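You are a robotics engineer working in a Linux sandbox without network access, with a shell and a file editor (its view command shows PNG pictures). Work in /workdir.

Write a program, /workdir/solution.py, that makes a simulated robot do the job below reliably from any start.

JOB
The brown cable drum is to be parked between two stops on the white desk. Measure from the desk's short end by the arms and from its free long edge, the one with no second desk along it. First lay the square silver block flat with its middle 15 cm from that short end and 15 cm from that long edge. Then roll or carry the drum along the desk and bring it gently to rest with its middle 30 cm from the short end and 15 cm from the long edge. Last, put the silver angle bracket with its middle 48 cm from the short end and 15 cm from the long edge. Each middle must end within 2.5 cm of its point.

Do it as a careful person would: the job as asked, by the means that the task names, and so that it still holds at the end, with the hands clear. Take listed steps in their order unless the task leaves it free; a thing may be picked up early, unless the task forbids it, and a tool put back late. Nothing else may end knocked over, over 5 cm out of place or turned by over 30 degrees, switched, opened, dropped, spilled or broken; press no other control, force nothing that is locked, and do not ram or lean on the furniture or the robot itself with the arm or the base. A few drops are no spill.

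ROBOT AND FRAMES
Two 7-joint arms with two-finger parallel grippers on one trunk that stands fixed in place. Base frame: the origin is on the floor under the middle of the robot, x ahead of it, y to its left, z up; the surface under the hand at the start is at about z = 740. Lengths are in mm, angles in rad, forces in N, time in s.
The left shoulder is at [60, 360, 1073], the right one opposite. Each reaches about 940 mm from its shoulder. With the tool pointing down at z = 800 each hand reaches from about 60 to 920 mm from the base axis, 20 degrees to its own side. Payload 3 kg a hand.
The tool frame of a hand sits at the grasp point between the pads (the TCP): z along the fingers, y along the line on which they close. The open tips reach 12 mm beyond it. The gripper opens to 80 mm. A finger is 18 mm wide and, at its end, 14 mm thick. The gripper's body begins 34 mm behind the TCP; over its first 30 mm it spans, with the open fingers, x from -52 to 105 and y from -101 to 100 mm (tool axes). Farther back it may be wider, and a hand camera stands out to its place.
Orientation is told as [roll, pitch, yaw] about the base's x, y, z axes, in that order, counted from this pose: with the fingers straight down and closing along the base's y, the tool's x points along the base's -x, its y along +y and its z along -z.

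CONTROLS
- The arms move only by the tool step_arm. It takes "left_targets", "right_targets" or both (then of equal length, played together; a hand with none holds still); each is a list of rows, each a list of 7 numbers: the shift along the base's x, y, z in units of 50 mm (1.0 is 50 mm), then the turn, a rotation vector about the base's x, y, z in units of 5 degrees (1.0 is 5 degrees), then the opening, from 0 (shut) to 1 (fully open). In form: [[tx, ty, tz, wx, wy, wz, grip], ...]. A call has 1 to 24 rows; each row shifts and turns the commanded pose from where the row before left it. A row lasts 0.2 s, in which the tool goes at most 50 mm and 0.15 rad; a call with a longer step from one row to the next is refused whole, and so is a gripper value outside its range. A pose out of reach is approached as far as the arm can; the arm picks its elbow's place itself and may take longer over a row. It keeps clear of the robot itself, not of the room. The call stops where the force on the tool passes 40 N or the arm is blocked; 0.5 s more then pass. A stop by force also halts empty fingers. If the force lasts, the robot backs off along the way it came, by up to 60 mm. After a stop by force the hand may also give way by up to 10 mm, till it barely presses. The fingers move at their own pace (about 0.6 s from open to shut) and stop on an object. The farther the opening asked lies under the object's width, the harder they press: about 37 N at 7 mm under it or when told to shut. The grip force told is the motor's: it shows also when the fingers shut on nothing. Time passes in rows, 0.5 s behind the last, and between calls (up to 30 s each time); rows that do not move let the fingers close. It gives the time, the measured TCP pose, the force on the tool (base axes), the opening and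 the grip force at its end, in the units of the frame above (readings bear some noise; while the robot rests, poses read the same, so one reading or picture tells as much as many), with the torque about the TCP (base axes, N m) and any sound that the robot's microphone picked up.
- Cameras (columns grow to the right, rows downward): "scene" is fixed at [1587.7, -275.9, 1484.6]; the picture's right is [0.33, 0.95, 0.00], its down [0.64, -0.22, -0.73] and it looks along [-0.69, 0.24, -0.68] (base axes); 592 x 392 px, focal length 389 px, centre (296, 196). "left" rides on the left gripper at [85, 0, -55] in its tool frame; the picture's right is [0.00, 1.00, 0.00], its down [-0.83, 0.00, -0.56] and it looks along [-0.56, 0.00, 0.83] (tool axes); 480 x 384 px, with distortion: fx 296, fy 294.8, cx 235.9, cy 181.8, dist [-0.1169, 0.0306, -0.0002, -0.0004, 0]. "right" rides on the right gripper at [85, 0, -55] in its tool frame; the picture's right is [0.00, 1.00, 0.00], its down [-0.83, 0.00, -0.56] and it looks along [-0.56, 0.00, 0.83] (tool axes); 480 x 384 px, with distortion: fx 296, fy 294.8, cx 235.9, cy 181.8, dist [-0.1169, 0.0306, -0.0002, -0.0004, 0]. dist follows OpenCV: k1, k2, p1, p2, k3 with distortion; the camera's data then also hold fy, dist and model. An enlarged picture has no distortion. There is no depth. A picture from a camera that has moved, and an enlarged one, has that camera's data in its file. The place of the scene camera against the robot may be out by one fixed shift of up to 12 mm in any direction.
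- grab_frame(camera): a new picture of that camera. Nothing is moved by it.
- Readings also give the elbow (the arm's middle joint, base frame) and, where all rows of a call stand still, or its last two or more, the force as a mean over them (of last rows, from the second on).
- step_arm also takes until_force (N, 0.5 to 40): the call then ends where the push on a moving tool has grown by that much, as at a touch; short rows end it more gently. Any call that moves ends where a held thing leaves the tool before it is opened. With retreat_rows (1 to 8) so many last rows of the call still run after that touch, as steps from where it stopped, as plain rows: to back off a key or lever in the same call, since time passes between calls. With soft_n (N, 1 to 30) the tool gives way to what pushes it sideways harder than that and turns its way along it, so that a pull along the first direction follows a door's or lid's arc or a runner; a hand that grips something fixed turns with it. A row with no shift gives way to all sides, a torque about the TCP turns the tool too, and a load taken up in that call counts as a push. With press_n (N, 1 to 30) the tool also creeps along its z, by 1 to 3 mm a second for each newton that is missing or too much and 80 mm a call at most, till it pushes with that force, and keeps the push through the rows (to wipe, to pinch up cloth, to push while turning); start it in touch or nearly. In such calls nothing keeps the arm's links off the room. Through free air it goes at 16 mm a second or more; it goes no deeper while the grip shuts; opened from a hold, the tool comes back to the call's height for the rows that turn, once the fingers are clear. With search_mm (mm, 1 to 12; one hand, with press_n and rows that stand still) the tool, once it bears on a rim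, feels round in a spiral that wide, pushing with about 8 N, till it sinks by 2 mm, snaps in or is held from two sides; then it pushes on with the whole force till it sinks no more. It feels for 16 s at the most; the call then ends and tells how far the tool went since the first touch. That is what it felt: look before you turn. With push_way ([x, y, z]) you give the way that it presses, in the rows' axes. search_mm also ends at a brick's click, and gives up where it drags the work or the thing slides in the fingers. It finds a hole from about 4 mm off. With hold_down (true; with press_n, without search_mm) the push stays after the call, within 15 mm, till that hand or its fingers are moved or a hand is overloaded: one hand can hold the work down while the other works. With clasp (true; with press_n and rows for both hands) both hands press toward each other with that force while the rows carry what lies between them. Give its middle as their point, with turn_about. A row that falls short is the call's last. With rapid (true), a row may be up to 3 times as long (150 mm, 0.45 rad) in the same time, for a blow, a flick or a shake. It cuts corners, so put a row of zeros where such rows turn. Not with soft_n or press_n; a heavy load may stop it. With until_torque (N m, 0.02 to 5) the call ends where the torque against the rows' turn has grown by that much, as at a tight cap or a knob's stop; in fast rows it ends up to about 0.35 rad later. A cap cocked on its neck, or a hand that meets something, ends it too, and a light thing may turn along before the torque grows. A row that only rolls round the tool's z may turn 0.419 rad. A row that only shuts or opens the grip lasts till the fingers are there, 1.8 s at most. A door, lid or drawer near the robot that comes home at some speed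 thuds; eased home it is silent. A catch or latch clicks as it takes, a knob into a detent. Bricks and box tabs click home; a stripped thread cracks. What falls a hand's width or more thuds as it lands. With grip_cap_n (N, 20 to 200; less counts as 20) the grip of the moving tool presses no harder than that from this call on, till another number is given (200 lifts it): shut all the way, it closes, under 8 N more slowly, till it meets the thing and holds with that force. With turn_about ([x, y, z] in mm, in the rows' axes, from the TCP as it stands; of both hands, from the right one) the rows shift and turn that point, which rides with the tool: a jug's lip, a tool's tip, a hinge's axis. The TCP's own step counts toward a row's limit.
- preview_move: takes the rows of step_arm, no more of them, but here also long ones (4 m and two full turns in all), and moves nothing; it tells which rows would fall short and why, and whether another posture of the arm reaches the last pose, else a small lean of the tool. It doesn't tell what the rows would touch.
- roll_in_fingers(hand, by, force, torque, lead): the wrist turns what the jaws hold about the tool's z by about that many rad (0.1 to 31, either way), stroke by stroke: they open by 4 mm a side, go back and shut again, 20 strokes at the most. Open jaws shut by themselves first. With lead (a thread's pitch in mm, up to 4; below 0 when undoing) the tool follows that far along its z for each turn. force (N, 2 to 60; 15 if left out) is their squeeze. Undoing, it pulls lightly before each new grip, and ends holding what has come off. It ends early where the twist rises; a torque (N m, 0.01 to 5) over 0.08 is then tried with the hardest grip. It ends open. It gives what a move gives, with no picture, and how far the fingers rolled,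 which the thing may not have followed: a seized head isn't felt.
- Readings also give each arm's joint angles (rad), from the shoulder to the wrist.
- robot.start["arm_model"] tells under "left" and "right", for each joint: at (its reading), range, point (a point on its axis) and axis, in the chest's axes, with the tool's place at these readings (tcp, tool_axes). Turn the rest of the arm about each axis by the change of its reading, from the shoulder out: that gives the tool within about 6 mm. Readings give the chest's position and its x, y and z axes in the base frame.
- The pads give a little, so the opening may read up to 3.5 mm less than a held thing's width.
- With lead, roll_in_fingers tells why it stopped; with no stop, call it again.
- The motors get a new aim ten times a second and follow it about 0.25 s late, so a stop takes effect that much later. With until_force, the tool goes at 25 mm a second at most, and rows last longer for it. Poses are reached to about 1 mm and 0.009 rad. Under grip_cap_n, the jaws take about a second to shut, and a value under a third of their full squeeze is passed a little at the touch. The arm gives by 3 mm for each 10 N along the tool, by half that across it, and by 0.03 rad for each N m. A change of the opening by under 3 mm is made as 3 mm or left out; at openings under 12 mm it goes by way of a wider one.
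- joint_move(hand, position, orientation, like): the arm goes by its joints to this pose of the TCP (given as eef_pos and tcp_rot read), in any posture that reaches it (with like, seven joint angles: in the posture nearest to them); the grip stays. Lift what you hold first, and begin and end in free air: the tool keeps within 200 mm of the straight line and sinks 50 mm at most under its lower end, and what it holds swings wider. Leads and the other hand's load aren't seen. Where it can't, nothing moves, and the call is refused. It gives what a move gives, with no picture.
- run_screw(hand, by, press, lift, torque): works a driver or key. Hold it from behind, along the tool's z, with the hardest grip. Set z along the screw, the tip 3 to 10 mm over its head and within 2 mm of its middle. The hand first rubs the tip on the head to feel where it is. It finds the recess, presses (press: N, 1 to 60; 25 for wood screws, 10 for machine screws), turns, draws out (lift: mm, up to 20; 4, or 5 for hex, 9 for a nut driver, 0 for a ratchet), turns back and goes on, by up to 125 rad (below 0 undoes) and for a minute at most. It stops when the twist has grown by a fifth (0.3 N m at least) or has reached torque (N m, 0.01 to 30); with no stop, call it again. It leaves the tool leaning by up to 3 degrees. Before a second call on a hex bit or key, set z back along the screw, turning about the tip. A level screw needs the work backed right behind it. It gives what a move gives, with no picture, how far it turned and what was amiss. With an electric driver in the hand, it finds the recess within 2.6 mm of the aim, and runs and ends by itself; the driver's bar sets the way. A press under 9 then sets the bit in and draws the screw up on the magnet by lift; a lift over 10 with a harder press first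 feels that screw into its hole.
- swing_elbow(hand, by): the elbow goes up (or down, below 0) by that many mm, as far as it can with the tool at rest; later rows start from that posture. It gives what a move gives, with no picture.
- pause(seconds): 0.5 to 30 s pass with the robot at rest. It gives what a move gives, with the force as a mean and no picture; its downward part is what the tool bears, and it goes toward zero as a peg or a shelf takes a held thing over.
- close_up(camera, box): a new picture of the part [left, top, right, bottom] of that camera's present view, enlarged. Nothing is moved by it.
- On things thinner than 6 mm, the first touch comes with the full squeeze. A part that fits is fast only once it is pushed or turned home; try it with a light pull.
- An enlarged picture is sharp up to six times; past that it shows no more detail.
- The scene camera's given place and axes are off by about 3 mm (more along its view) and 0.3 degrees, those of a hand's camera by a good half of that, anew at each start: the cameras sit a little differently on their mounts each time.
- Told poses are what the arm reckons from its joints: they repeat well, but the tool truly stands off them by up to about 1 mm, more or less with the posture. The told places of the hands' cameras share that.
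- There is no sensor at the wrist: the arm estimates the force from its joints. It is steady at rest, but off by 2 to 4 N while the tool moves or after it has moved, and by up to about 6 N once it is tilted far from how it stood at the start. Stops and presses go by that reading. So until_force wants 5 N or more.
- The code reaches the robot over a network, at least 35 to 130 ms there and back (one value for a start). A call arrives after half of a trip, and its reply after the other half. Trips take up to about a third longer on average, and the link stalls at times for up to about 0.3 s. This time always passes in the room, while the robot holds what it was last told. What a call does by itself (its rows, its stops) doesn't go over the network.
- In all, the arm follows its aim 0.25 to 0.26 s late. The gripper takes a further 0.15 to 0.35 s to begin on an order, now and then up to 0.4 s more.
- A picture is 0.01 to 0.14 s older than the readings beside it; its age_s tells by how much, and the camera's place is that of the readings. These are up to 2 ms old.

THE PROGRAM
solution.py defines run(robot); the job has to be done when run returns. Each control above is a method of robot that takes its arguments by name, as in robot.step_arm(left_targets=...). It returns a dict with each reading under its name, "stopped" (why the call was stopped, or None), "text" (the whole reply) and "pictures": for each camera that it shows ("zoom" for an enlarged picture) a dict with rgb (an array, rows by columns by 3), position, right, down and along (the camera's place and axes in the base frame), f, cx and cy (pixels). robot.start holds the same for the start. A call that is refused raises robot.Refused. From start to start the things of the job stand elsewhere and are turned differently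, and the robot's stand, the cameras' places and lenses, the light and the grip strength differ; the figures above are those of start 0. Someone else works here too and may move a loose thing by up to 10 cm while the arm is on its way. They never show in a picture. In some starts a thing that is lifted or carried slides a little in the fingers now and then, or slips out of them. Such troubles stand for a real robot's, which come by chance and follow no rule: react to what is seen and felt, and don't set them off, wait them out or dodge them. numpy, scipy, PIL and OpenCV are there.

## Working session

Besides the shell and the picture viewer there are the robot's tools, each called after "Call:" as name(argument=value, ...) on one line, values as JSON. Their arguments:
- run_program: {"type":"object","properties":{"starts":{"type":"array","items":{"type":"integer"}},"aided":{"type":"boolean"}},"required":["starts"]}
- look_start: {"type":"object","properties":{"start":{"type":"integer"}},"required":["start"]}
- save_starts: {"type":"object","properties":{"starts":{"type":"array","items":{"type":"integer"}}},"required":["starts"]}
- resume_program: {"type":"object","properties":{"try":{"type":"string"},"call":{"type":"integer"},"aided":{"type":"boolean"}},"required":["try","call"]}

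Start 0 reads:
clock: 0.0
left_eef_pos: [614.4, 269.2, 1007.6]
left_tcp_rot: [0.0, 0.0, 0.0]
left_wrist_force: [0.0, 0.0, 0.0]
left_torque: [0.0, 0.0, 0.0]
left_gripper_width: 80.1
left_grasp_force: 0.1
left_joint angles: [0.079, 0.11, 0.086, 2.101, -0.012, 0.93, 0.171]
left_elbow: [174.9, 344.0, 1377.9]
right_eef_pos: [526.7, -234.5, 999.0]
right_tcp_rot: [0.0, 0.0, 0.0]
right_wrist_force: [0.0, 0.0, 0.0]
right_torque: [0.0, 0.0, 0.0]
right_gripper_width: 80.1
right_grasp_force: 0.1
right_joint angles: [0.169, -0.099, 0.093, 2.384, 0.012, 0.855, 0.253]
right_elbow: [109.1, -343.9, 1396.1]
chest position: [-0.1, 0.0, 1072.9]
chest axes: [[1.0, 0.0004, 0.0], [-0.0004, 1.0, 0.0], [0.0, 0.0, 1.0]]
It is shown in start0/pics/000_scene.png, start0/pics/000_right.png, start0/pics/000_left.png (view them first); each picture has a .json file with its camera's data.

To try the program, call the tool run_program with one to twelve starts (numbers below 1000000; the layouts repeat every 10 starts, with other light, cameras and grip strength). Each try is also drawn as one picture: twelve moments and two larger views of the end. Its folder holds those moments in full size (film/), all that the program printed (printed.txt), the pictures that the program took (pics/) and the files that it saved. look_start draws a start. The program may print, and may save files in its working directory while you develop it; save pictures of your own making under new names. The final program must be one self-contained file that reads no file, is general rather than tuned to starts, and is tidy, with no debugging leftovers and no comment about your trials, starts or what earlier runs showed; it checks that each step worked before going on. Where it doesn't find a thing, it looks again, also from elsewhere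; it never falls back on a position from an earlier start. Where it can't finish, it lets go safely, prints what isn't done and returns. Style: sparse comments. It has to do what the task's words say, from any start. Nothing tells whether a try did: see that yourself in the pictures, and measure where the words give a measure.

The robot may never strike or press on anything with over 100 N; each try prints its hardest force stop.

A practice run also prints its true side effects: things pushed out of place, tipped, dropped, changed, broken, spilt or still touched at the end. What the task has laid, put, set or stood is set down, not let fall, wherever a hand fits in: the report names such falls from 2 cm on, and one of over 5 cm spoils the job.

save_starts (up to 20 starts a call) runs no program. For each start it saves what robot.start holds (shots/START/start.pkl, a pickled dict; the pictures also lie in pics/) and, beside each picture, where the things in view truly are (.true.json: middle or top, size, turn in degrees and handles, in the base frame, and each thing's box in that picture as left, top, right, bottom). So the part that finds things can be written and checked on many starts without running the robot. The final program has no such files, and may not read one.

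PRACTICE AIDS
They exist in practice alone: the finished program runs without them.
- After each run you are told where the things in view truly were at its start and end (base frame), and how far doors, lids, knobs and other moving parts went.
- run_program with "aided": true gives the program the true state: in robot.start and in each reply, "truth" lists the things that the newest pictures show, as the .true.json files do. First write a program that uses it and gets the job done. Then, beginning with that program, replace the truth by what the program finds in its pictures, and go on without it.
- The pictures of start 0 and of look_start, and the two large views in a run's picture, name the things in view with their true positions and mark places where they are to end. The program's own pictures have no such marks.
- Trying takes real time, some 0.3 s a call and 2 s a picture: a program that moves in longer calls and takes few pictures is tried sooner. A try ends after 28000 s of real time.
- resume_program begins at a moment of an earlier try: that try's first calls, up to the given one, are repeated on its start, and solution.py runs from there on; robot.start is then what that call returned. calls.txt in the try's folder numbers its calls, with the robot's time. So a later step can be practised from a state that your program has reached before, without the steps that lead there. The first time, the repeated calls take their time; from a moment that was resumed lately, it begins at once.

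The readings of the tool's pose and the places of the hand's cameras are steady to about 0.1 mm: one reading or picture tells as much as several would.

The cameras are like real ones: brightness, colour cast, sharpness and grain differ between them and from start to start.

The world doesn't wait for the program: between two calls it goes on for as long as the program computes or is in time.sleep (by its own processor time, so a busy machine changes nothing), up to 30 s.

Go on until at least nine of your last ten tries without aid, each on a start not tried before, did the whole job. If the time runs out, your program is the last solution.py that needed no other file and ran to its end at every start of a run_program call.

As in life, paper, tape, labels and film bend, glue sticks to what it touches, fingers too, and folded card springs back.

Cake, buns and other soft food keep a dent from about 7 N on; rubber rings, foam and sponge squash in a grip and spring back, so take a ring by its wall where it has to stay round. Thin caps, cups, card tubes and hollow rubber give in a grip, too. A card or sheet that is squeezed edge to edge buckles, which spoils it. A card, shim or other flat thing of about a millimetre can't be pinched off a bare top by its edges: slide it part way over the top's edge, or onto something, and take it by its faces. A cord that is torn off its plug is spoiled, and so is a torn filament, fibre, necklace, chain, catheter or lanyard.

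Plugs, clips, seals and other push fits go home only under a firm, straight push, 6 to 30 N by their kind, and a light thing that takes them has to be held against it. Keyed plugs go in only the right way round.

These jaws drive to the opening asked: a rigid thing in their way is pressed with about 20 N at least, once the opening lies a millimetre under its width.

```bash
cd /workdir; ls -laR . | head -50; cat start0/pics/*.json; nproc; python3 -V
```

```text
.:
total 16
drwxr-xr-x  4 agent agent 4096 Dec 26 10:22 .
drwxr-xr-x 22 root  root  4096 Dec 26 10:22 ..
drwxr-xr-x  2 agent agent 4096 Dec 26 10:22 pics
drwxr-xr-x  3 agent agent 4096 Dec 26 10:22 start0

./pics:
total 8
drwxr-xr-x 2 agent agent 4096 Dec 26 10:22 .
drwxr-xr-x 4 agent agent 4096 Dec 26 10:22 ..

./start0:
total 12
drwxr-xr-x 3 agent agent 4096 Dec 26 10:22 .
drwxr-xr-x 4 agent agent 4096 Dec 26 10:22 ..
drwxr-xr-x 2 agent agent 4096 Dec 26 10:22 pics

./start0/pics:
total 756
drwxr-xr-x 2 agent agent   4096 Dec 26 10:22 .
drwxr-xr-x 3 agent agent   4096 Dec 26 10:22 ..
-rw-r--r-- 1 agent agent    271 Jan  1  1970 000_left.json
-rw-r--r-- 1 agent agent 192828 Jan  1  1970 000_left.png
-rw-r--r-- 1 agent agent    273 Jan  1  1970 000_right.json
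-rw-r--r-- 1 agent agent 245268 Jan  1  1970 000_right.png
-rw-r--r-- 1 agent agent    195 Jan  1  1970 000_scene.json
-rw-r--r-- 1 agent agent 310753 Jan  1  1970 000_scene.png
{"position": [529.3, 269.0, 1061.7], "right": [-0.0017, 1.0, 0.0003], "down": [0.827, 0.0012, 0.5621], "along": [0.5621, 0.0011, -0.827], "f": 296.0, "cx": 235.9, "cy": 181.8, "fy": 294.8, "dist": [-0.1169, 0.0306, -0.0002, -0.0004, 0], "model": "radial", "age_s": 0.112}{"position": [441.9, -233.5, 1054.2], "right": [-0.001, 1.0, 0.0007], "down": [0.8275, 0.0005, 0.5615], "along": [0.5615, 0.0011, -0.8275], "f": 296.0, "cx": 235.9, "cy": 181.8, "fy": 294.8, "dist": [-0.1169, 0.0306, -0.0002, -0.0004, 0], "model": "radial", "age_s": 0.111}{"position": [1587.7, -275.9, 1484.6], "right": [0.3268, 0.9451, 0.0], "down": [0.6413, -0.2218, -0.7345], "along": [-0.6942, 0.24, -0.6786], "f": 389.0, "cx": 296.0, "cy": 196.0, "age_s": 0.121}2
Python 3.13.15
```

View /workdir/start0/pics/000_scene.png

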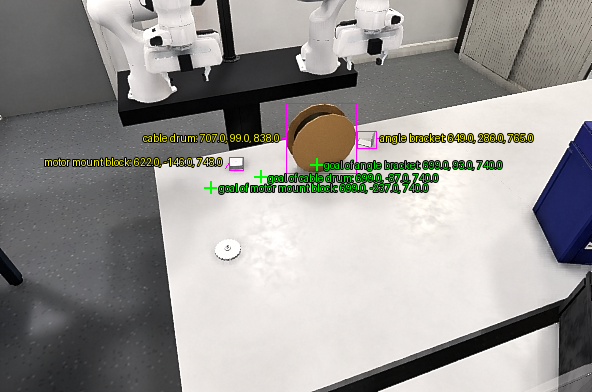

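View /workdir/start0/pics/000_right.png

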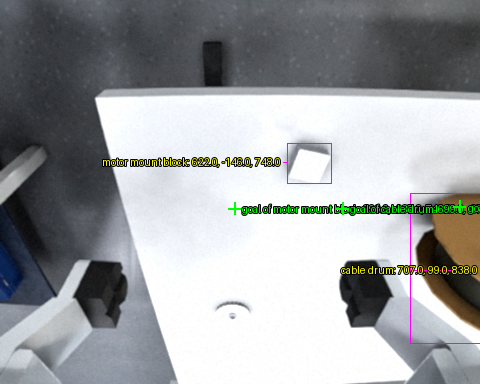

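View /workdir/start0/pics/000_left.png

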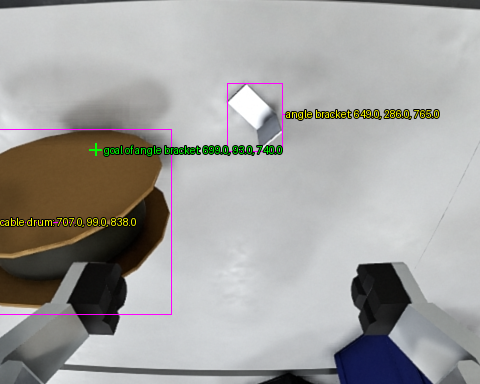

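Call:
save_starts(starts=[0,1,2,3,4,5,6,7,8,9,10,11,12,13,14,15,16,17,18,19])

```text
shots/0: start.pkl, pics/000_scene.true.json, pics/000_right.true.json, pics/000_left.true.json
shots/1: start.pkl, pics/000_scene.true.json, pics/000_right.true.json, pics/000_left.true.json
shots/2: start.pkl, pics/000_scene.true.json, pics/000_right.true.json, pics/000_left.true.json
shots/3: start.pkl, pics/000_scene.true.json, pics/000_right.true.json, pics/000_left.true.json
shots/4: start.pkl, pics/000_scene.true.json, pics/000_right.true.json, pics/000_left.true.json
shots/5: start.pkl, pics/000_scene.true.json, pics/000_right.true.json, pics/000_left.true.json
shots/6: start.pkl, pics/000_scene.true.json, pics/000_right.true.json, pics/000_left.true.json
shots/7: start.pkl, pics/000_scene.true.json, pics/000_right.true.json, pics/000_left.true.json
shots/8: start.pkl, pics/000_scene.true.json, pics/000_right.true.json, pics/000_left.true.json
shots/9: start.pkl, pics/000_scene.true.json, pics/000_right.true.json, pics/000_left.true.json
shots/10: start.pkl, pics/000_scene.true.json, pics/000_right.true.json, pics/000_left.true.json
shots/11: start.pkl, pics/000_scene.true.json, pics/000_right.true.json, pics/000_left.true.json
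shots/12: start.pkl, pics/000_scene.true.json, pics/000_right.true.json, pics/000_left.true.json
shots/13: start.pkl, pics/000_scene.true.json, pics/000_right.true.json, pics/000_left.true.json
shots/14: start.pkl, pics/000_scene.true.json, pics/000_right.true.json, pics/000_left.true.json
shots/15: start.pkl, pics/000_scene.true.json, pics/000_right.true.json, pics/000_left.true.json
shots/16: start.pkl, pics/000_scene.true.json, pics/000_right.true.json, pics/000_left.true.json
shots/17: start.pkl, pics/000_scene.true.json, pics/000_right.true.json, pics/000_left.true.json
shots/18: start.pkl, pics/000_scene.true.json, pics/000_right.true.json, pics/000_left.true.json
shots/19: start.pkl, pics/000_scene.true.json, pics/000_right.true.json, pics/000_left.true.json
```

```bash
cd /workdir; ls shots/0 shots/0/pics; cat shots/0/pics/*.true.json; echo; python3 -c "
import pickle
s=pickle.load(open('shots/0/start.pkl','rb'))
for k,v in s.items():
    if k=='pictures':
        for c,p in v.items(): print(c,{a:(b if a!='rgb' else b.shape) for a,b in p.items()})
    else: print(k,repr(v))
"; pip list 2>/dev/null
```

```text
shots/0:
pics
start.pkl

shots/0/pics:
000_left.json
000_left.png
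000_left.true.json
000_right.json
000_right.png
000_right.true.json
000_scene.json
000_scene.png
000_scene.true.json
{"time_s": 0.0, "things": [{"name": "motor mount block", "centre": [622.0, -146.0, 748.0], "size": [40.0, 40.0, 16.0], "yaw": -13.0, "tilt": 0, "foot_top_z": [740.0, 756.0]}, {"name": "white desk", "top": [900.0, 100.0, 740.0], "size": [840.0, 600.0], "yaw": 90.0}, {"name": "cable drum", "centre": [707.0, 99.0, 838.0], "size": [196.0, 64.0, 196.0], "yaw": 90.0, "tilt": 0, "foot_top_z": [740.0, 936.0], "box": [-25, 129, 171, 314]}, {"name": "angle bracket", "centre": [649.0, 286.0, 765.0], "size": [30.0, 50.0, 50.0], "yaw": 135.0, "tilt": 0, "foot_top_z": [740.0, 790.0], "box": [227, 83, 282, 151]}]}{"time_s": 0.0, "things": [{"name": "motor mount block", "centre": [622.0, -146.0, 748.0], "size": [40.0, 40.0, 16.0], "yaw": -13.0, "tilt": 0, "foot_top_z": [740.0, 756.0], "box": [287, 143, 331, 183]}, {"name": "white desk", "top": [900.0, 100.0, 740.0], "size": [840.0, 600.0], "yaw": 90.0}, {"name": "cable drum", "centre": [707.0, 99.0, 838.0], "size": [196.0, 64.0, 196.0], "yaw": 90.0, "tilt": 0, "foot_top_z": [740.0, 936.0], "box": [410, 193, 497, 343]}, {"name": "angle bracket", "centre": [649.0, 286.0, 765.0], "size": [30.0, 50.0, 50.0], "yaw": 135.0, "tilt": 0, "foot_top_z": [740.0, 790.0]}]}{"time_s": 0.0, "things": [{"name": "motor mount block", "centre": [622.0, -146.0, 748.0], "size": [40.0, 40.0, 16.0], "yaw": -13.0, "tilt": 0, "foot_top_z": [740.0, 756.0], "box": [229, 157, 243, 170]}, {"name": "white desk", "top": [900.0, 100.0, 740.0], "size": [840.0, 600.0], "yaw": 90.0}, {"name": "cable drum", "centre": [707.0, 99.0, 838.0], "size": [196.0, 64.0, 196.0], "yaw": 90.0, "tilt": 0, "foot_top_z": [740.0, 936.0], "box": [286, 103, 356, 173]}, {"name":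 "angle bracket", "centre": [649.0, 286.0, 765.0], "size": [30.0, 50.0, 50.0], "yaw": 135.0, "tilt": 0, "foot_top_z": [740.0, 790.0], "box": [357, 131, 376, 148]}]}
stopped None
text 'clock: 0.0\nleft_eef_pos: [614.4, 269.2, 1007.6]\nleft_tcp_rot: [0.0, 0.0, 0.0]\nleft_wrist_force: [0.0, 0.0, 0.0]\nleft_torque: [0.0, 0.0, 0.0]\nleft_gripper_width: 80.1\nleft_grasp_force: 0.1\nleft_joint angles: [0.079, 0.11, 0.086, 2.101, -0.012, 0.93, 0.171]\nleft_elbow: [174.9, 344.0, 1377.9]\nright_eef_pos: [526.7, -234.5, 999.0]\nright_tcp_rot: [0.0, 0.0, 0.0]\nright_wrist_force: [0.0, 0.0, 0.0]\nright_torque: [0.0, 0.0, 0.0]\nright_gripper_width: 80.1\nright_grasp_force: 0.1\nright_joint angles: [0.169, -0.099, 0.093, 2.384, 0.012, 0.855, 0.253]\nright_elbow: [109.1, -343.9, 1396.1]\nchest position: [-0.1, 0.0, 1072.9]\nchest axes: [[1.0, 0.0004, 0.0], [-0.0004, 1.0, 0.0], [0.0, 0.0, 1.0]]'
clock 0.0
left_eef_pos [614.4, 269.2, 1007.6]
left_tcp_rot [0.0, 0.0, 0.0]
left_wrist_force [0.0, 0.0, 0.0]
left_torque [0.0, 0.0, 0.0]
left_gripper_width 80.1
left_grasp_force 0.1
left_joint angles [0.079, 0.11, 0.086, 2.101, -0.012, 0.93, 0.171]
left_elbow [174.9, 344.0, 1377.9]
right_eef_pos [526.7, -234.5, 999.0]
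right_tcp_rot [0.0, 0.0, 0.0]
right_wrist_force [0.0, 0.0, 0.0]
right_torque [0.0, 0.0, 0.0]
right_gripper_width 80.1
right_grasp_force 0.1
right_joint angles [0.169, -0.099, 0.093, 2.384, 0.012, 0.855, 0.253]
right_elbow [109.1, -343.9, 1396.1]
chest position [-0.1, 0.0, 1072.9]
chest axes [[1.0, 0.0004, 0.0], [-0.0004, 1.0, 0.0], [0.0, 0.0, 1.0]]
scene {'position': array([1587.7, -275.9, 1484.6]), 'right': array([0.3268, 0.9451, 0.    ]), 'down': array([ 0.6413, -0.2218, -0.7345]), 'along': array([-0.6942,  0.24  , -0.6786]), 'f': 389.0, 'cx': 296.0, 'cy': 196.0, 'age_s': 0.121, 'rgb': (392, 592, 3)}
right {'position': array([ 441.9, -233.5, 1054.2]), 'right': array([-1.e-03,  1.e+00,  7.e-04]), 'down': array([8.275e-01, 5.000e-04, 5.615e-01]), 'along': array([ 0.5615,  0.0011, -0.8275]), 'f': 296.0, 'cx': 235.9, 'cy': 181.8, 'fy': 294.8, 'dist': array([-0.1169,  0.0306, -0.0002, -0.0004,  0.    ]), 'model': 'radial', 'age_s': 0.111, 'rgb': (384, 480, 3)}
left {'position': array([ 529.3,  269. , 1061.7]), 'right': array([-1.7e-03,  1.0e+00,  3.0e-04]), 'down': array([0.827 , 0.0012, 0.5621]), 'along': array([ 0.5621,  0.0011, -0.827 ]), 'f': 296.0, 'cx': 235.9, 'cy': 181.8, 'fy': 294.8, 'dist': array([-0.1169,  0.0306, -0.0002, -0.0004,  0.    ]), 'model': 'radial', 'age_s': 0.112, 'rgb': (384, 480, 3)}
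arm_model {'left': {'at': [0.07871, 0.1103, 0.08587, 2.10173, -0.01169, 0.92956, 0.17122], 'range': [[-2.86234, 2.86234], [-1.72788, 1.72788], [-2.86234, 2.86234], [0.10472, 3.03687], [-2.86234, 2.86234], [-0.57596, 3.12414], [-3.64774, 2.07694]], 'point': [[60.0, 360.0, 0.0], [60.0, 360.0, 0.0], [94.7, 357.3, 314.1], [175.6, 343.8, 305.0], [527.7, 284.0, 141.5], [527.7, 284.0, 141.5], [614.4, 269.0, 34.6]], 'axis': [[0.0, 0.0, -1.0], [0.0786, 0.9969, 0.0], [-0.1098, 0.0087, -0.9939], [0.1632, 0.9865, -0.0094], [-0.7899, 0.1364, 0.5979], [0.1701, 0.9854, -0.0001], [-0.0003, 0.0001, 1.0]], 'slides': [False, False, False, False, False, False, False], 'tcp': [614.5, 269.0, -65.4], 'tool_axes': [[-1.0, -0.0003, -0.0003], [-0.0003, 1.0, -0.0001], [0.0003, -0.0001, -1.0]]}, 'right': {'at': [0.1686, -0.09879, 0.0932, 2.38447, 0.01239, 0.85591, 0.25342], 'range': [[-2.86234, 2.86234], [-1.72788, 1.72788], [-2.86234, 2.86234], [0.10472, 3.03687], [-2.86234, 2.86234], [-0.57596, 3.12414], [-3.64774, 2.07694]], 'point': [[60.0, -360.0, 0.0], [60.0, -360.0, 0.0], [29.3, -365.2, 314.5], [108.6, -343.9, 322.6], [441.3, -256.8, 133.0], [441.3, -256.8, 133.0], [526.5, -234.7, 26.0]], 'axis': [[0.0, 0.0, 1.0], [-0.1678, 0.9858, 0.0], [-0.0972, -0.0165, 0.9951], [-0.2583, 0.966, -0.0092], [0.7308, 0.1892, -0.6558], [-0.2505, 0.9681, 0.0002], [-0.0005, 0.0001, -1.0]], 'slides': [False, False, False, False, False, False, False], 'tcp': [526.4, -234.7, -74.0], 'tool_axes': [[-1.0, 0.0003, 0.0005], [0.0003, 1.0, 0.0001], [-0.0005, 0.0001, -1.0]]}}
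```

```bash
cd /workdir; python3 -c "
import pickle,json
for i in range(20):
    s=pickle.load(open(f'shots/{i}/start.pkl','rb'))
    t=json.load(open(f'shots/{i}/pics/000_scene.true.json'))
    print(i,'L',s['left_eef_pos'],s['left_tcp_rot'],'R',s['right_eef_pos'],s['right_tcp_rot'],'cam',s['pictures']['scene']['position'],s['pictures']['scene']['f'],s['pictures']['left']['f'],s['chest position'])
    for th in t['things']: print('    ',th['name'],th.get('centre',th.get('top')),th['size'],th['yaw'],th.get('tilt'))
"
python3 -c "
from PIL import Image
import pickle,numpy as np
for name,rng in (('a',range(0,6)),('b',range(6,12))):
    rows=[]
    for i in rng:
        s=pickle.load(open(f'shots/{i}/start.pkl','rb'))
        ims=[s['pictures'][c]['rgb'] for c in ('scene','right','left')]
        ims=[np.pad(m,((0,392-m.shape[0]),(0,0),(0,0))) for m in ims]
        rows.append(np.hstack(ims))
    Image.fromarray(np.vstack(rows[:3])).save(f'pics/m_{name}1.png')
    Image.fromarray(np.vstack(rows[3:])).save(f'pics/m_{name}2.png')
"
```

```text
0 L [614.4, 269.2, 1007.6] [0.0, 0.0, 0.0] R [526.7, -234.5, 999.0] [0.0, 0.0, 0.0] cam [1587.7 -275.9 1484.6] 389.0 296.0 [-0.1, 0.0, 1072.9]
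     motor mount block [622.0, -146.0, 748.0] [40.0, 40.0, 16.0] -13.0 0
     white desk [900.0, 100.0, 740.0] [840.0, 600.0] 90.0 None
     cable drum [707.0, 99.0, 838.0] [196.0, 64.0, 196.0] 90.0 0
     angle bracket [649.0, 286.0, 765.0] [30.0, 50.0, 50.0] 135.0 0
1 L [592.5, 259.8, 1037.0] [0.0, 0.0, 0.0] R [550.4, -291.7, 1037.9] [0.0, 0.0, 0.0] cam [1030.1 -714.9 1626.1] 340.2 296.0 [-0.1, -0.1, 1072.9]
     motor mount block [693.0, -136.0, 748.0] [40.0, 40.0, 16.0] -47.0 0
     white desk [900.0, 0.0, 740.0] [840.0, 600.0] 90.0 None
     cable drum [725.0, 66.0, 838.0] [196.0, 64.0, 196.0] 90.0 0
     angle bracket [670.0, 335.0, 765.0] [30.0, 50.0, 50.0] -46.0 0
2 L [602.0, 130.7, 1043.2] [0.0, 0.0, 0.0] R [452.3, -259.9, 1069.9] [0.002, -0.002, -0.002] cam [1580.6  -20.  1883.9] 473.2 296.0 [0.1, -0.1, 1073.2]
     motor mount block [571.0, 15.0, 748.0] [40.0, 40.0, 16.0] 46.0 0
     white desk [700.0, -250.0, 740.0] [840.0, 600.0] 0.0 None
     cable drum [617.0, -363.0, 838.0] [196.0, 64.0, 196.0] 0.0 0
     angle bracket [861.0, -183.0, 765.0] [30.0, 50.0, 50.0] -62.0 0
     nylon gear [383.0, -300.0, 747.0] [60.0, 60.0, 14.0] 0.0 0
3 L [633.8, 262.3, 1058.5] [0.002, 0.0, 0.0] R [607.8, -323.0, 977.9] [0.002, 0.0, -0.005] cam [1137.   693.8 1631.1] 506.6 296.0 [-0.1, -0.2, 1073.2]
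     motor mount block [598.0, 86.0, 748.0] [40.0, 40.0, 16.0] 60.0 0
     white desk [900.0, 0.0, 740.0] [840.0, 600.0] 90.0 None
     cable drum [845.0, 146.0, 838.0] [196.0, 64.0, 196.0] 90.0 0
     angle bracket [690.0, 242.0, 765.0] [30.0, 50.0, 50.0] 159.0 0
4 L [546.7, 309.8, 1036.7] [0.0, 0.0, 0.0] R [466.9, -214.8, 1009.8] [0.0, 0.0, 0.0] cam [1212.3  492.6 1472.5] 388.0 296.0 [-0.1, 0.0, 1073.0]
     motor mount block [456.0, -18.0, 748.0] [40.0, 40.0, 16.0] -159.0 0
     white desk [700.0, -200.0, 740.0] [840.0, 600.0] 0.0 None
     cable drum [642.0, -28.0, 838.0] [196.0, 64.0, 196.0] 0.0 0
     angle bracket [779.0, 115.0, 765.0] [30.0, 50.0, 50.0] 62.0 0
     nylon gear [450.0, -185.0, 747.0] [60.0, 60.0, 14.0] 0.0 0
5 L [586.8, 159.2, 975.3] [0.0, 0.0, 0.0] R [530.1, -282.3, 1066.0] [0.0, 0.0, 0.0] cam [ 887.  -783.6 1672.3] 462.5 296.0 [-0.2, -0.0, 1073.2]
     motor mount block [663.0, 18.0, 748.0] [40.0, 40.0, 16.0] 129.0 0
     white desk [950.0, -50.0, 740.0] [840.0, 600.0] 90.0 None
     cable drum [748.0, 18.0, 838.0] [196.0, 64.0, 196.0] 90.0 0
     angle bracket [698.0, 339.0, 765.0] [30.0, 50.0, 50.0] -71.0 0
6 L [501.5, 197.4, 1070.7] [-0.002, -0.002, 0.004] R [512.6, -187.0, 996.2] [0.0, -0.001, 0.002] cam [ 626.9 -652.8 1683.2] 508.2 296.0 [0.0, 0.1, 1073.0]
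     motor mount block [802.0, -78.0, 748.0] [40.0, 40.0, 16.0] -56.0 0
     white desk [900.0, 0.0, 740.0] [840.0, 600.0] 90.0 None
     cable drum [853.0, 101.0, 838.0] [196.0, 64.0, 196.0] 90.0 0
     angle bracket [747.0, 328.0, 765.0] [30.0, 50.0, 50.0] -35.0 0
7 L [611.1, 194.4, 1029.5] [0.0, 0.0, 0.0] R [495.3, -262.1, 979.9] [0.0, 0.0, 0.0] cam [ 721.2 -883.8 1435.9] 484.1 296.0 [0.1, -0.0, 1072.8]
     motor mount block [688.0, -245.0, 748.0] [40.0, 40.0, 16.0] 67.0 0
     white desk [900.0, 0.0, 740.0] [840.0, 600.0] 90.0 None
     cable drum [779.0, -78.0, 838.0] [196.0, 64.0, 196.0] 90.0 0
     angle bracket [743.0, 400.0, 765.0] [30.0, 50.0, 50.0] -51.0 0
8 L [587.2, 280.5, 1009.6] [0.0, 0.0, 0.0] R [615.1, -221.6, 1069.8] [0.0, 0.0, -0.002] cam [1309.5  109.5 1617. ] 336.3 296.0 [-0.1, -0.0, 1073.1]
     motor mount block [539.0, -56.0, 748.0] [40.0, 40.0, 16.0] -100.0 0
     white desk [700.0, -200.0, 740.0] [840.0, 600.0] 0.0 None
     cable drum [750.0, -64.0, 838.0] [196.0, 64.0, 196.0] 0.0 0
     angle bracket [756.0, 20.0, 765.0] [30.0, 50.0, 50.0] 126.0 0
     nylon gear [360.0, -250.0, 747.0] [60.0, 60.0, 14.0] 0.0 0
9 L [509.1, 129.2, 1036.9] [0.0, 0.0, 0.0] R [547.9, -410.4, 1074.0] [0.0, -0.002, 0.0] cam [1022.2 -656.7 1737.8] 499.0 296.0 [-0.0, 0.0, 1073.1]
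     motor mount block [580.0, -188.0, 748.0] [40.0, 40.0, 16.0] -170.0 0
     white desk [700.0, -150.0, 740.0] [840.0, 600.0] 0.0 None
     cable drum [828.0, -380.0, 838.0] [196.0, 64.0, 196.0] 0.0 0
     angle bracket [650.0, -109.0, 765.0] [30.0, 50.0, 50.0] 64.0 0
     nylon gear [450.0, -338.0, 747.0] [60.0, 60.0, 14.0] 0.0 0
10 L [554.4, 183.3, 999.3] [0.0, 0.0, 0.002] R [626.8, -199.2, 1046.6] [0.0, 0.0, 0.0] cam [1540.3 -246.5 1562.6] 376.5 296.0 [-0.2, -0.2, 1073.1]
     motor mount block [622.0, -146.0, 748.0] [40.0, 40.0, 16.0] -13.0 0
     white desk [900.0, 100.0, 740.0] [840.0, 600.0] 90.0 None
     cable drum [707.0, 99.0, 838.0] [196.0, 64.0, 196.0] 90.0 0
     angle bracket [649.0, 286.0, 765.0] [30.0, 50.0, 50.0] 135.0 0
     nylon gear [950.0, -241.0, 747.0] [60.0, 60.0, 14.0] 90.0 0
11 L [502.7, 136.6, 1058.4] [0.0, 0.002, 0.003] R [526.3, -234.3, 977.6] [0.0, 0.0, 0.0] cam [1033.7 -859.  1973.1] 492.5 296.0 [-0.1, 0.0, 1073.0]
     motor mount block [693.0, -136.0, 748.0] [40.0, 40.0, 16.0] -47.0 0
     white desk [900.0, 0.0, 740.0] [840.0, 600.0] 90.0 None
     cable drum [725.0, 66.0, 838.0] [196.0, 64.0, 196.0] 90.0 0
     angle bracket [670.0, 335.0, 765.0] [30.0, 50.0, 50.0] -46.0 0
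12 L [607.4, 168.1, 980.3] [0.0, 0.0, 0.0] R [503.5, -405.8, 1040.6] [0.0, 0.0, 0.0] cam [1135.6 -846.4 1501.8] 481.1 296.0 [-0.0, 0.1, 1073.0]
     motor mount block [571.0, 15.0, 748.0] [40.0, 40.0, 16.0] 46.0 0
     white desk [700.0, -250.0, 740.0] [840.0, 600.0] 0.0 None
     cable drum [617.0, -363.0, 838.0] [196.0, 64.0, 196.0] 0.0 0
     angle bracket [861.0, -183.0, 765.0] [30.0, 50.0, 50.0] -62.0 0
     nylon gear [383.0, -300.0, 747.0] [60.0, 60.0, 14.0] 0.0 0
13 L [570.2, 206.8, 981.4] [0.0, 0.0, 0.0] R [626.3, -273.2, 1017.6] [0.0, 0.002, 0.002] cam [ 909.4 -838.2 1550.6] 421.1 296.0 [-0.0, 0.1, 1073.1]
     motor mount block [598.0, 86.0, 748.0] [40.0, 40.0, 16.0] 60.0 0
     white desk [900.0, 0.0, 740.0] [840.0, 600.0] 90.0 None
     cable drum [845.0, 146.0, 838.0] [196.0, 64.0, 196.0] 90.0 0
     angle bracket [690.0, 242.0, 765.0] [30.0, 50.0, 50.0] 159.0 0
14 L [624.3, 247.8, 996.1] [0.0, 0.0, 0.0] R [549.5, -249.6, 1071.4] [0.0, 0.0, 0.0] cam [1507.5  426.9 1791.4] 490.5 296.0 [-0.1, -0.1, 1073.2]
     motor mount block [456.0, -18.0, 748.0] [40.0, 40.0, 16.0] -159.0 0
     white desk [700.0, -200.0, 740.0] [840.0, 600.0] 0.0 None
     cable drum [642.0, -28.0, 838.0] [196.0, 64.0, 196.0] 0.0 0
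     angle bracket [779.0, 115.0, 765.0] [30.0, 50.0, 50.0] 62.0 0
     nylon gear [450.0, -185.0, 747.0] [60.0, 60.0, 14.0] 0.0 0
15 L [671.8, 171.0, 1064.9] [0.0, 0.0, 0.0] R [494.1, -201.1, 987.1] [0.0, 0.0, 0.0] cam [1051.1 -817.5 1606.2] 360.7 296.0 [0.2, -0.1, 1072.8]
     motor mount block [663.0, 18.0, 748.0] [40.0, 40.0, 16.0] 129.0 0
     white desk [950.0, -50.0, 740.0] [840.0, 600.0] 90.0 None
     cable drum [748.0, 18.0, 838.0] [196.0, 64.0, 196.0] 90.0 0
     angle bracket [698.0, 339.0, 765.0] [30.0, 50.0, 50.0] -71.0 0
16 L [508.9, 137.3, 1072.0] [0.002, 0.004, 0.002] R [586.7, -282.5, 1038.7] [0.0, 0.0, 0.001] cam [ 993.5  568.3 1754.1] 445.7 296.0 [-0.1, -0.2, 1072.9]
     motor mount block [802.0, -78.0, 748.0] [40.0, 40.0, 16.0] -56.0 0
     white desk [900.0, 0.0, 740.0] [840.0, 600.0] 90.0 None
     cable drum [853.0, 101.0, 838.0] [196.0, 64.0, 196.0] 90.0 0
     angle bracket [747.0, 328.0, 765.0] [30.0, 50.0, 50.0] -35.0 0
17 L [608.2, 126.9, 1074.6] [0.0, 0.0, 0.002] R [455.2, -296.1, 1004.3] [-0.002, 0.0, 0.0] cam [ 869.8 -713.2 1657.7] 437.7 296.0 [0.0, 0.1, 1073.0]
     motor mount block [688.0, -245.0, 748.0] [40.0, 40.0, 16.0] 67.0 0
     white desk [900.0, 0.0, 740.0] [840.0, 600.0] 90.0 None
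     cable drum [779.0, -78.0, 838.0] [196.0, 64.0, 196.0] 90.0 0
     angle bracket [743.0, 400.0, 765.0] [30.0, 50.0, 50.0] -51.0 0
18 L [562.6, 196.8, 1003.3] [0.0, 0.0, 0.0] R [596.2, -307.7, 991.4] [0.0, -0.001, 0.0] cam [1233.3  158.6 1675.4] 332.3 296.0 [0.1, 0.1, 1073.0]
     motor mount block [539.0, -56.0, 748.0] [40.0, 40.0, 16.0] -100.0 0
     white desk [700.0, -200.0, 740.0] [840.0, 600.0] 0.0 None
     cable drum [750.0, -64.0, 838.0] [196.0, 64.0, 196.0] 0.0 0
     angle bracket [756.0, 20.0, 765.0] [30.0, 50.0, 50.0] 126.0 0
     nylon gear [360.0, -250.0, 747.0] [60.0, 60.0, 14.0] 0.0 0
19 L [583.8, 105.7, 1003.3] [0.0, 0.0, 0.0] R [549.7, -404.1, 1010.0] [0.002, 0.0, -0.002] cam [1221.2 -356.5 1746.4] 436.2 296.0 [-0.1, 0.0, 1072.9]
     motor mount block [580.0, -188.0, 748.0] [40.0, 40.0, 16.0] -170.0 0
     white desk [700.0, -150.0, 740.0] [840.0, 600.0] 0.0 None
     cable drum [828.0, -380.0, 838.0] [196.0, 64.0, 196.0] 0.0 0
     angle bracket [650.0, -109.0, 765.0] [30.0, 50.0, 50.0] 64.0 0
     nylon gear [450.0, -338.0, 747.0] [60.0, 60.0, 14.0] 0.0 0
```

View /workdir/pics/m_a1.png

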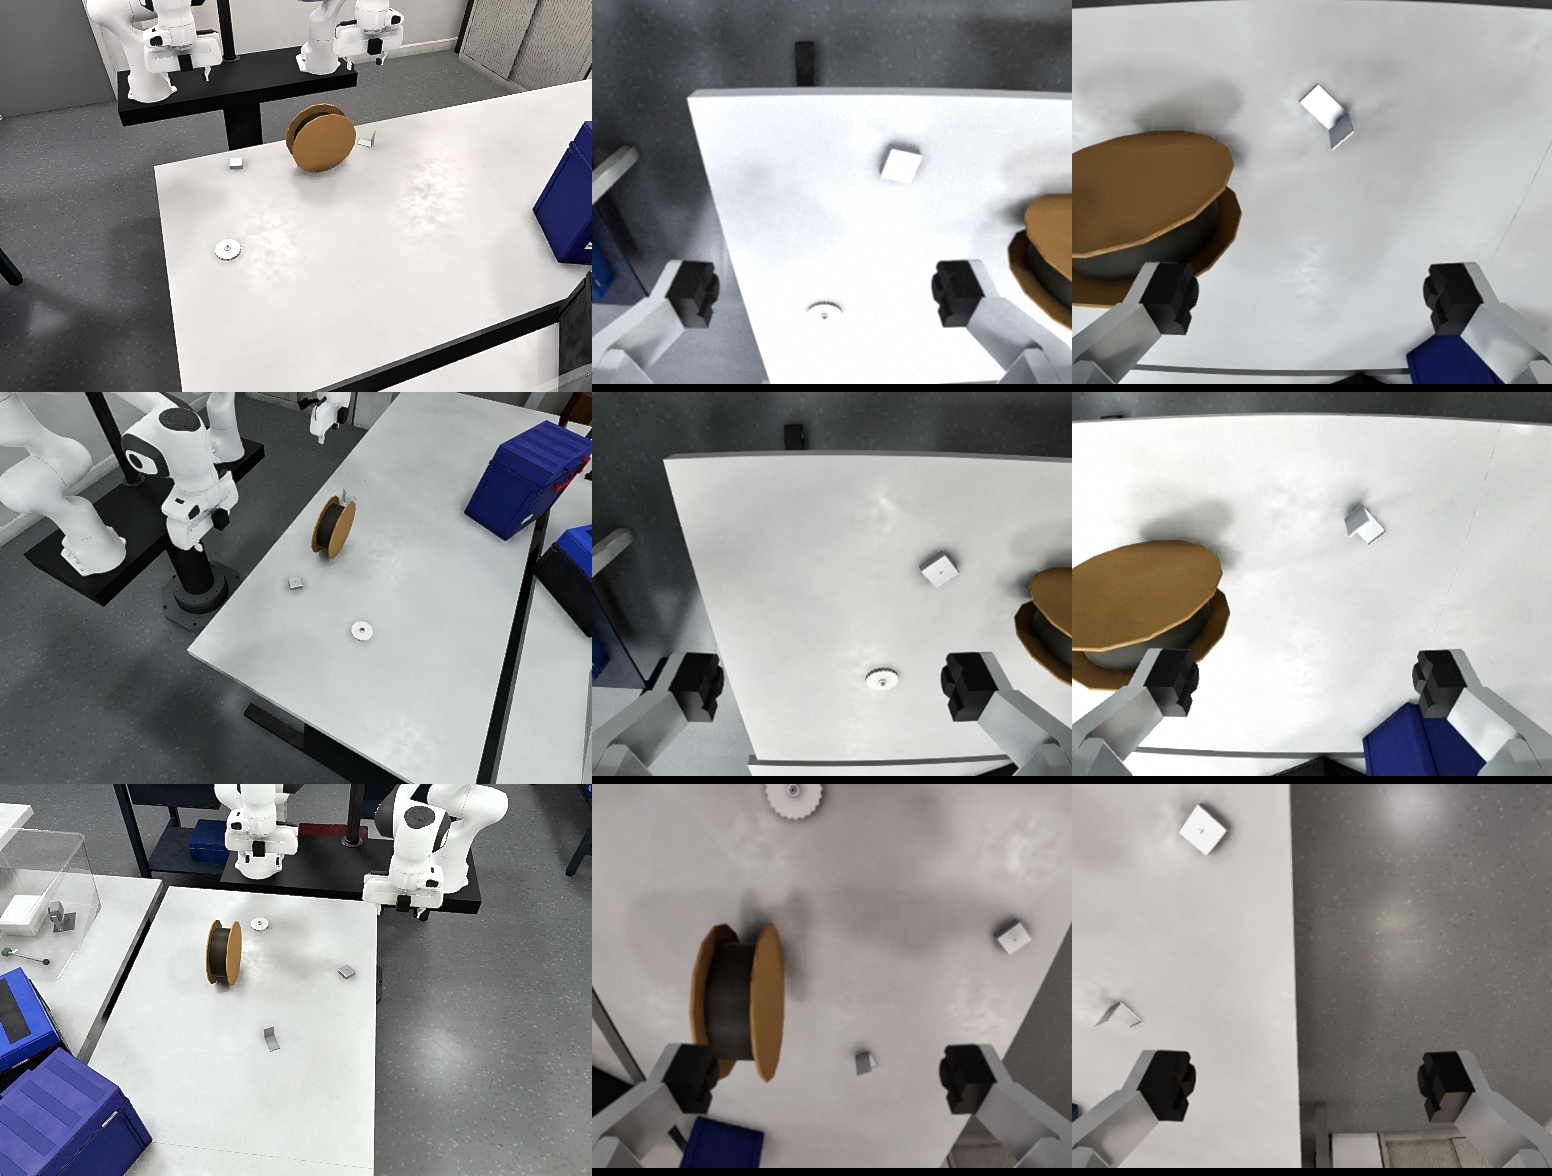

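View /workdir/pics/m_a2.png

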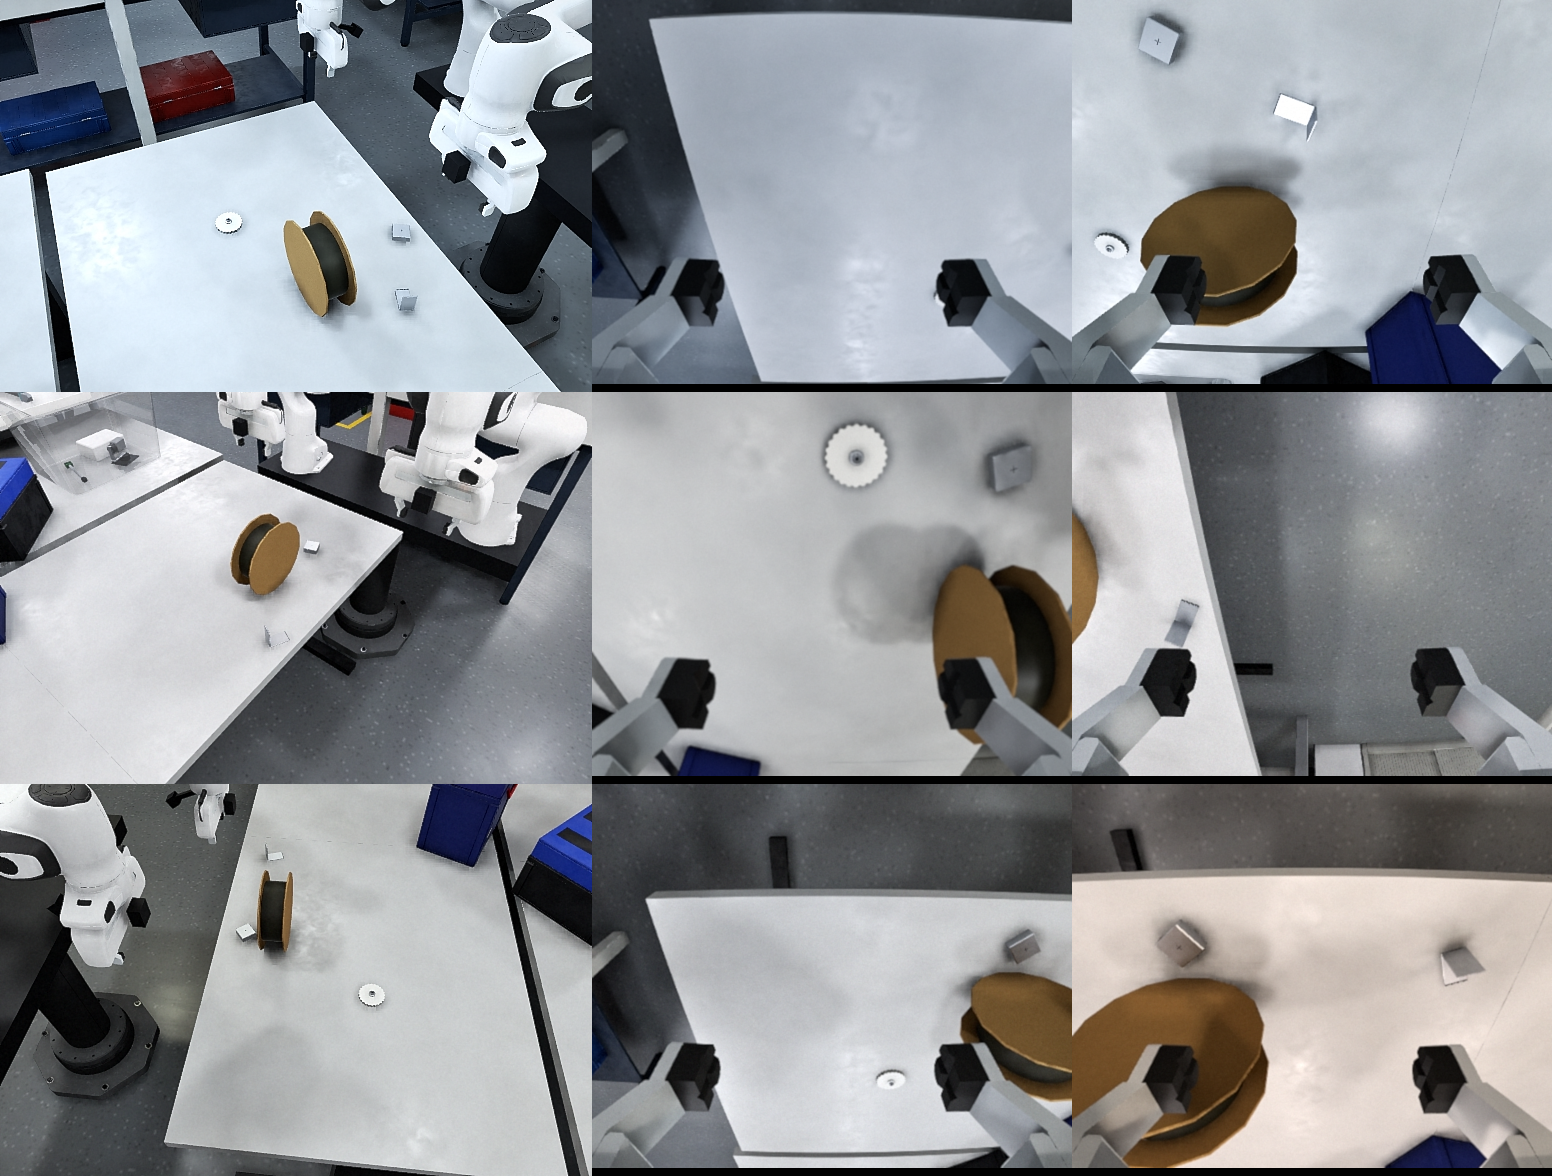

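View /workdir/pics/m_b1.png

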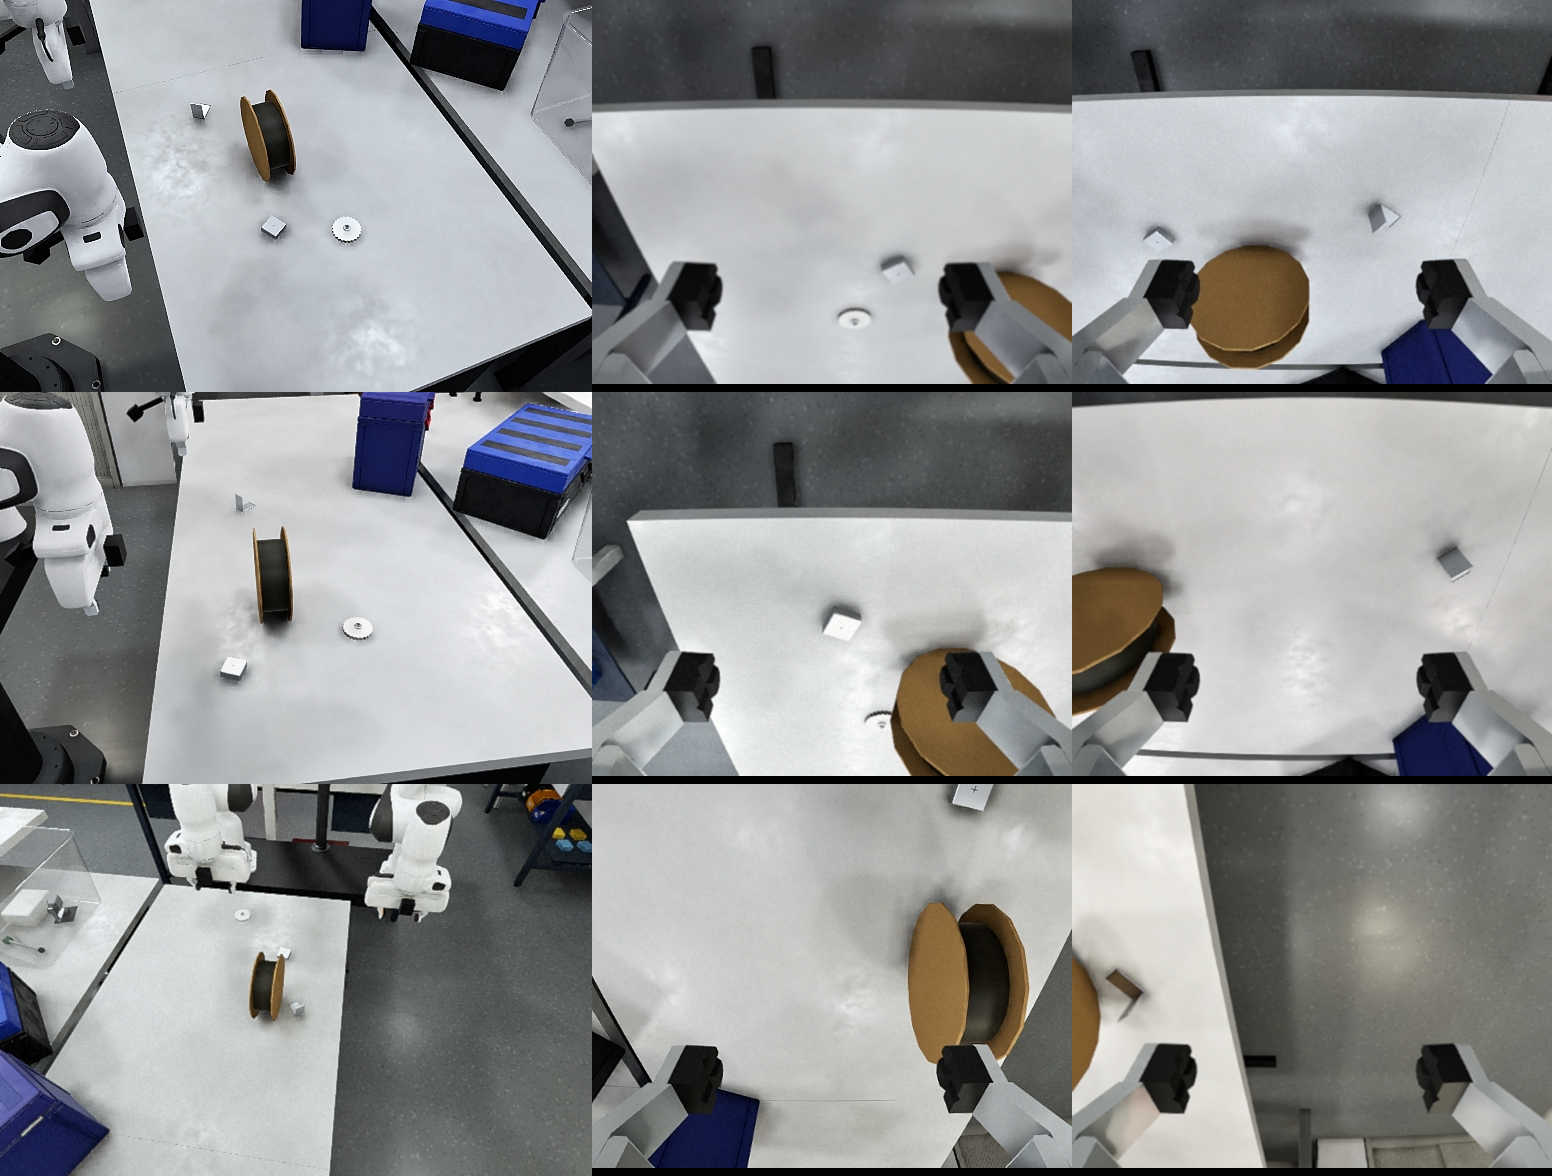

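Call:
look_start(start=9)

```text
clock: 0.0
left_eef_pos: [509.1, 129.2, 1036.9]
left_tcp_rot: [0.0, 0.0, 0.0]
left_wrist_force: [0.0, 0.0, 0.0]
left_torque: [0.0, 0.0, 0.0]
left_gripper_width: 80.1
left_grasp_force: 0.1
left_joint angles: [0.389, -0.089, 0.084, 2.265, 0.009, 0.965, 0.468]
left_elbow: [107.2, 332.8, 1395.0]
right_eef_pos: [547.9, -410.4, 1074.0]
right_tcp_rot: [0.0, -0.002, 0.0]
right_wrist_force: [0.0, 0.0, 0.0]
right_torque: [0.0, 0.0, 0.0]
right_gripper_width: 80.1
right_grasp_force: 0.1
right_joint angles: [-0.11, -0.171, 0.007, 2.258, 0.002, 1.052, -0.105]
right_elbow: [86.9, -361.8, 1398.1]
chest position: [-0.0, 0.0, 1073.1]
chest axes: [[1.0, 0.0, 0.0], [0.0, 1.0, 0.0], [0.0, 0.0, 1.0]]
pictures: runs/002_start9/pics/000_scene.png, runs/002_start9/pics/000_right.png, runs/002_start9/pics/000_left.png
```

Call:
look_start(start=2)

```text
clock: 0.0
left_eef_pos: [602.0, 130.7, 1043.2]
left_tcp_rot: [0.0, 0.0, 0.0]
left_wrist_force: [0.0, 0.0, 0.0]
left_torque: [0.0, 0.0, 0.0]
left_gripper_width: 80.0
left_grasp_force: 0.1
left_joint angles: [0.321, 0.147, 0.082, 1.955, -0.014, 1.04, 0.41]
left_elbow: [179.1, 313.0, 1373.9]
right_eef_pos: [452.3, -259.9, 1069.9]
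right_tcp_rot: [0.002, -0.002, -0.002]
right_wrist_force: [0.0, 0.0, 0.0]
right_torque: [0.0, 0.0, 0.0]
right_gripper_width: 80.0
right_grasp_force: 0.0
right_joint angles: [0.148, -0.436, 0.096, 2.52, 0.047, 1.054, 0.211]
right_elbow: [0.1, -360.9, 1394.0]
chest position: [0.1, -0.1, 1073.2]
chest axes: [[1.0, 0.0, 0.0], [0.0, 1.0, 0.0], [0.0, 0.0, 1.0]]
pictures: runs/003_start2/pics/000_scene.png, runs/003_start2/pics/000_right.png, runs/003_start2/pics/000_left.png
```

Call:
look_start(start=6)

```text
clock: 0.0
left_eef_pos: [501.5, 197.4, 1070.7]
left_tcp_rot: [-0.002, -0.002, 0.004]
left_wrist_force: [0.0, 0.0, 0.0]
left_torque: [0.0, 0.0, 0.0]
left_gripper_width: 80.1
left_grasp_force: 0.1
left_joint angles: [0.234, -0.23, 0.115, 2.327, 0.031, 1.042, 0.333]
left_elbow: [65.0, 348.9, 1399.1]
right_eef_pos: [512.6, -187.0, 996.2]
right_tcp_rot: [0.0, -0.001, 0.002]
right_wrist_force: [0.0, 0.0, 0.0]
right_torque: [0.0, 0.0, 0.0]
right_gripper_width: 80.1
right_grasp_force: 0.2
right_joint angles: [0.276, -0.091, 0.089, 2.384, 0.01, 0.846, 0.356]
right_elbow: [109.1, -338.2, 1394.9]
chest position: [0.0, 0.1, 1073.0]
chest axes: [[1.0, 0.0004, 0.0], [-0.0004, 1.0, 0.0], [0.0, 0.0, 1.0]]
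pictures: runs/004_start6/pics/000_scene.png, runs/004_start6/pics/000_right.png, runs/004_start6/pics/000_left.png
```

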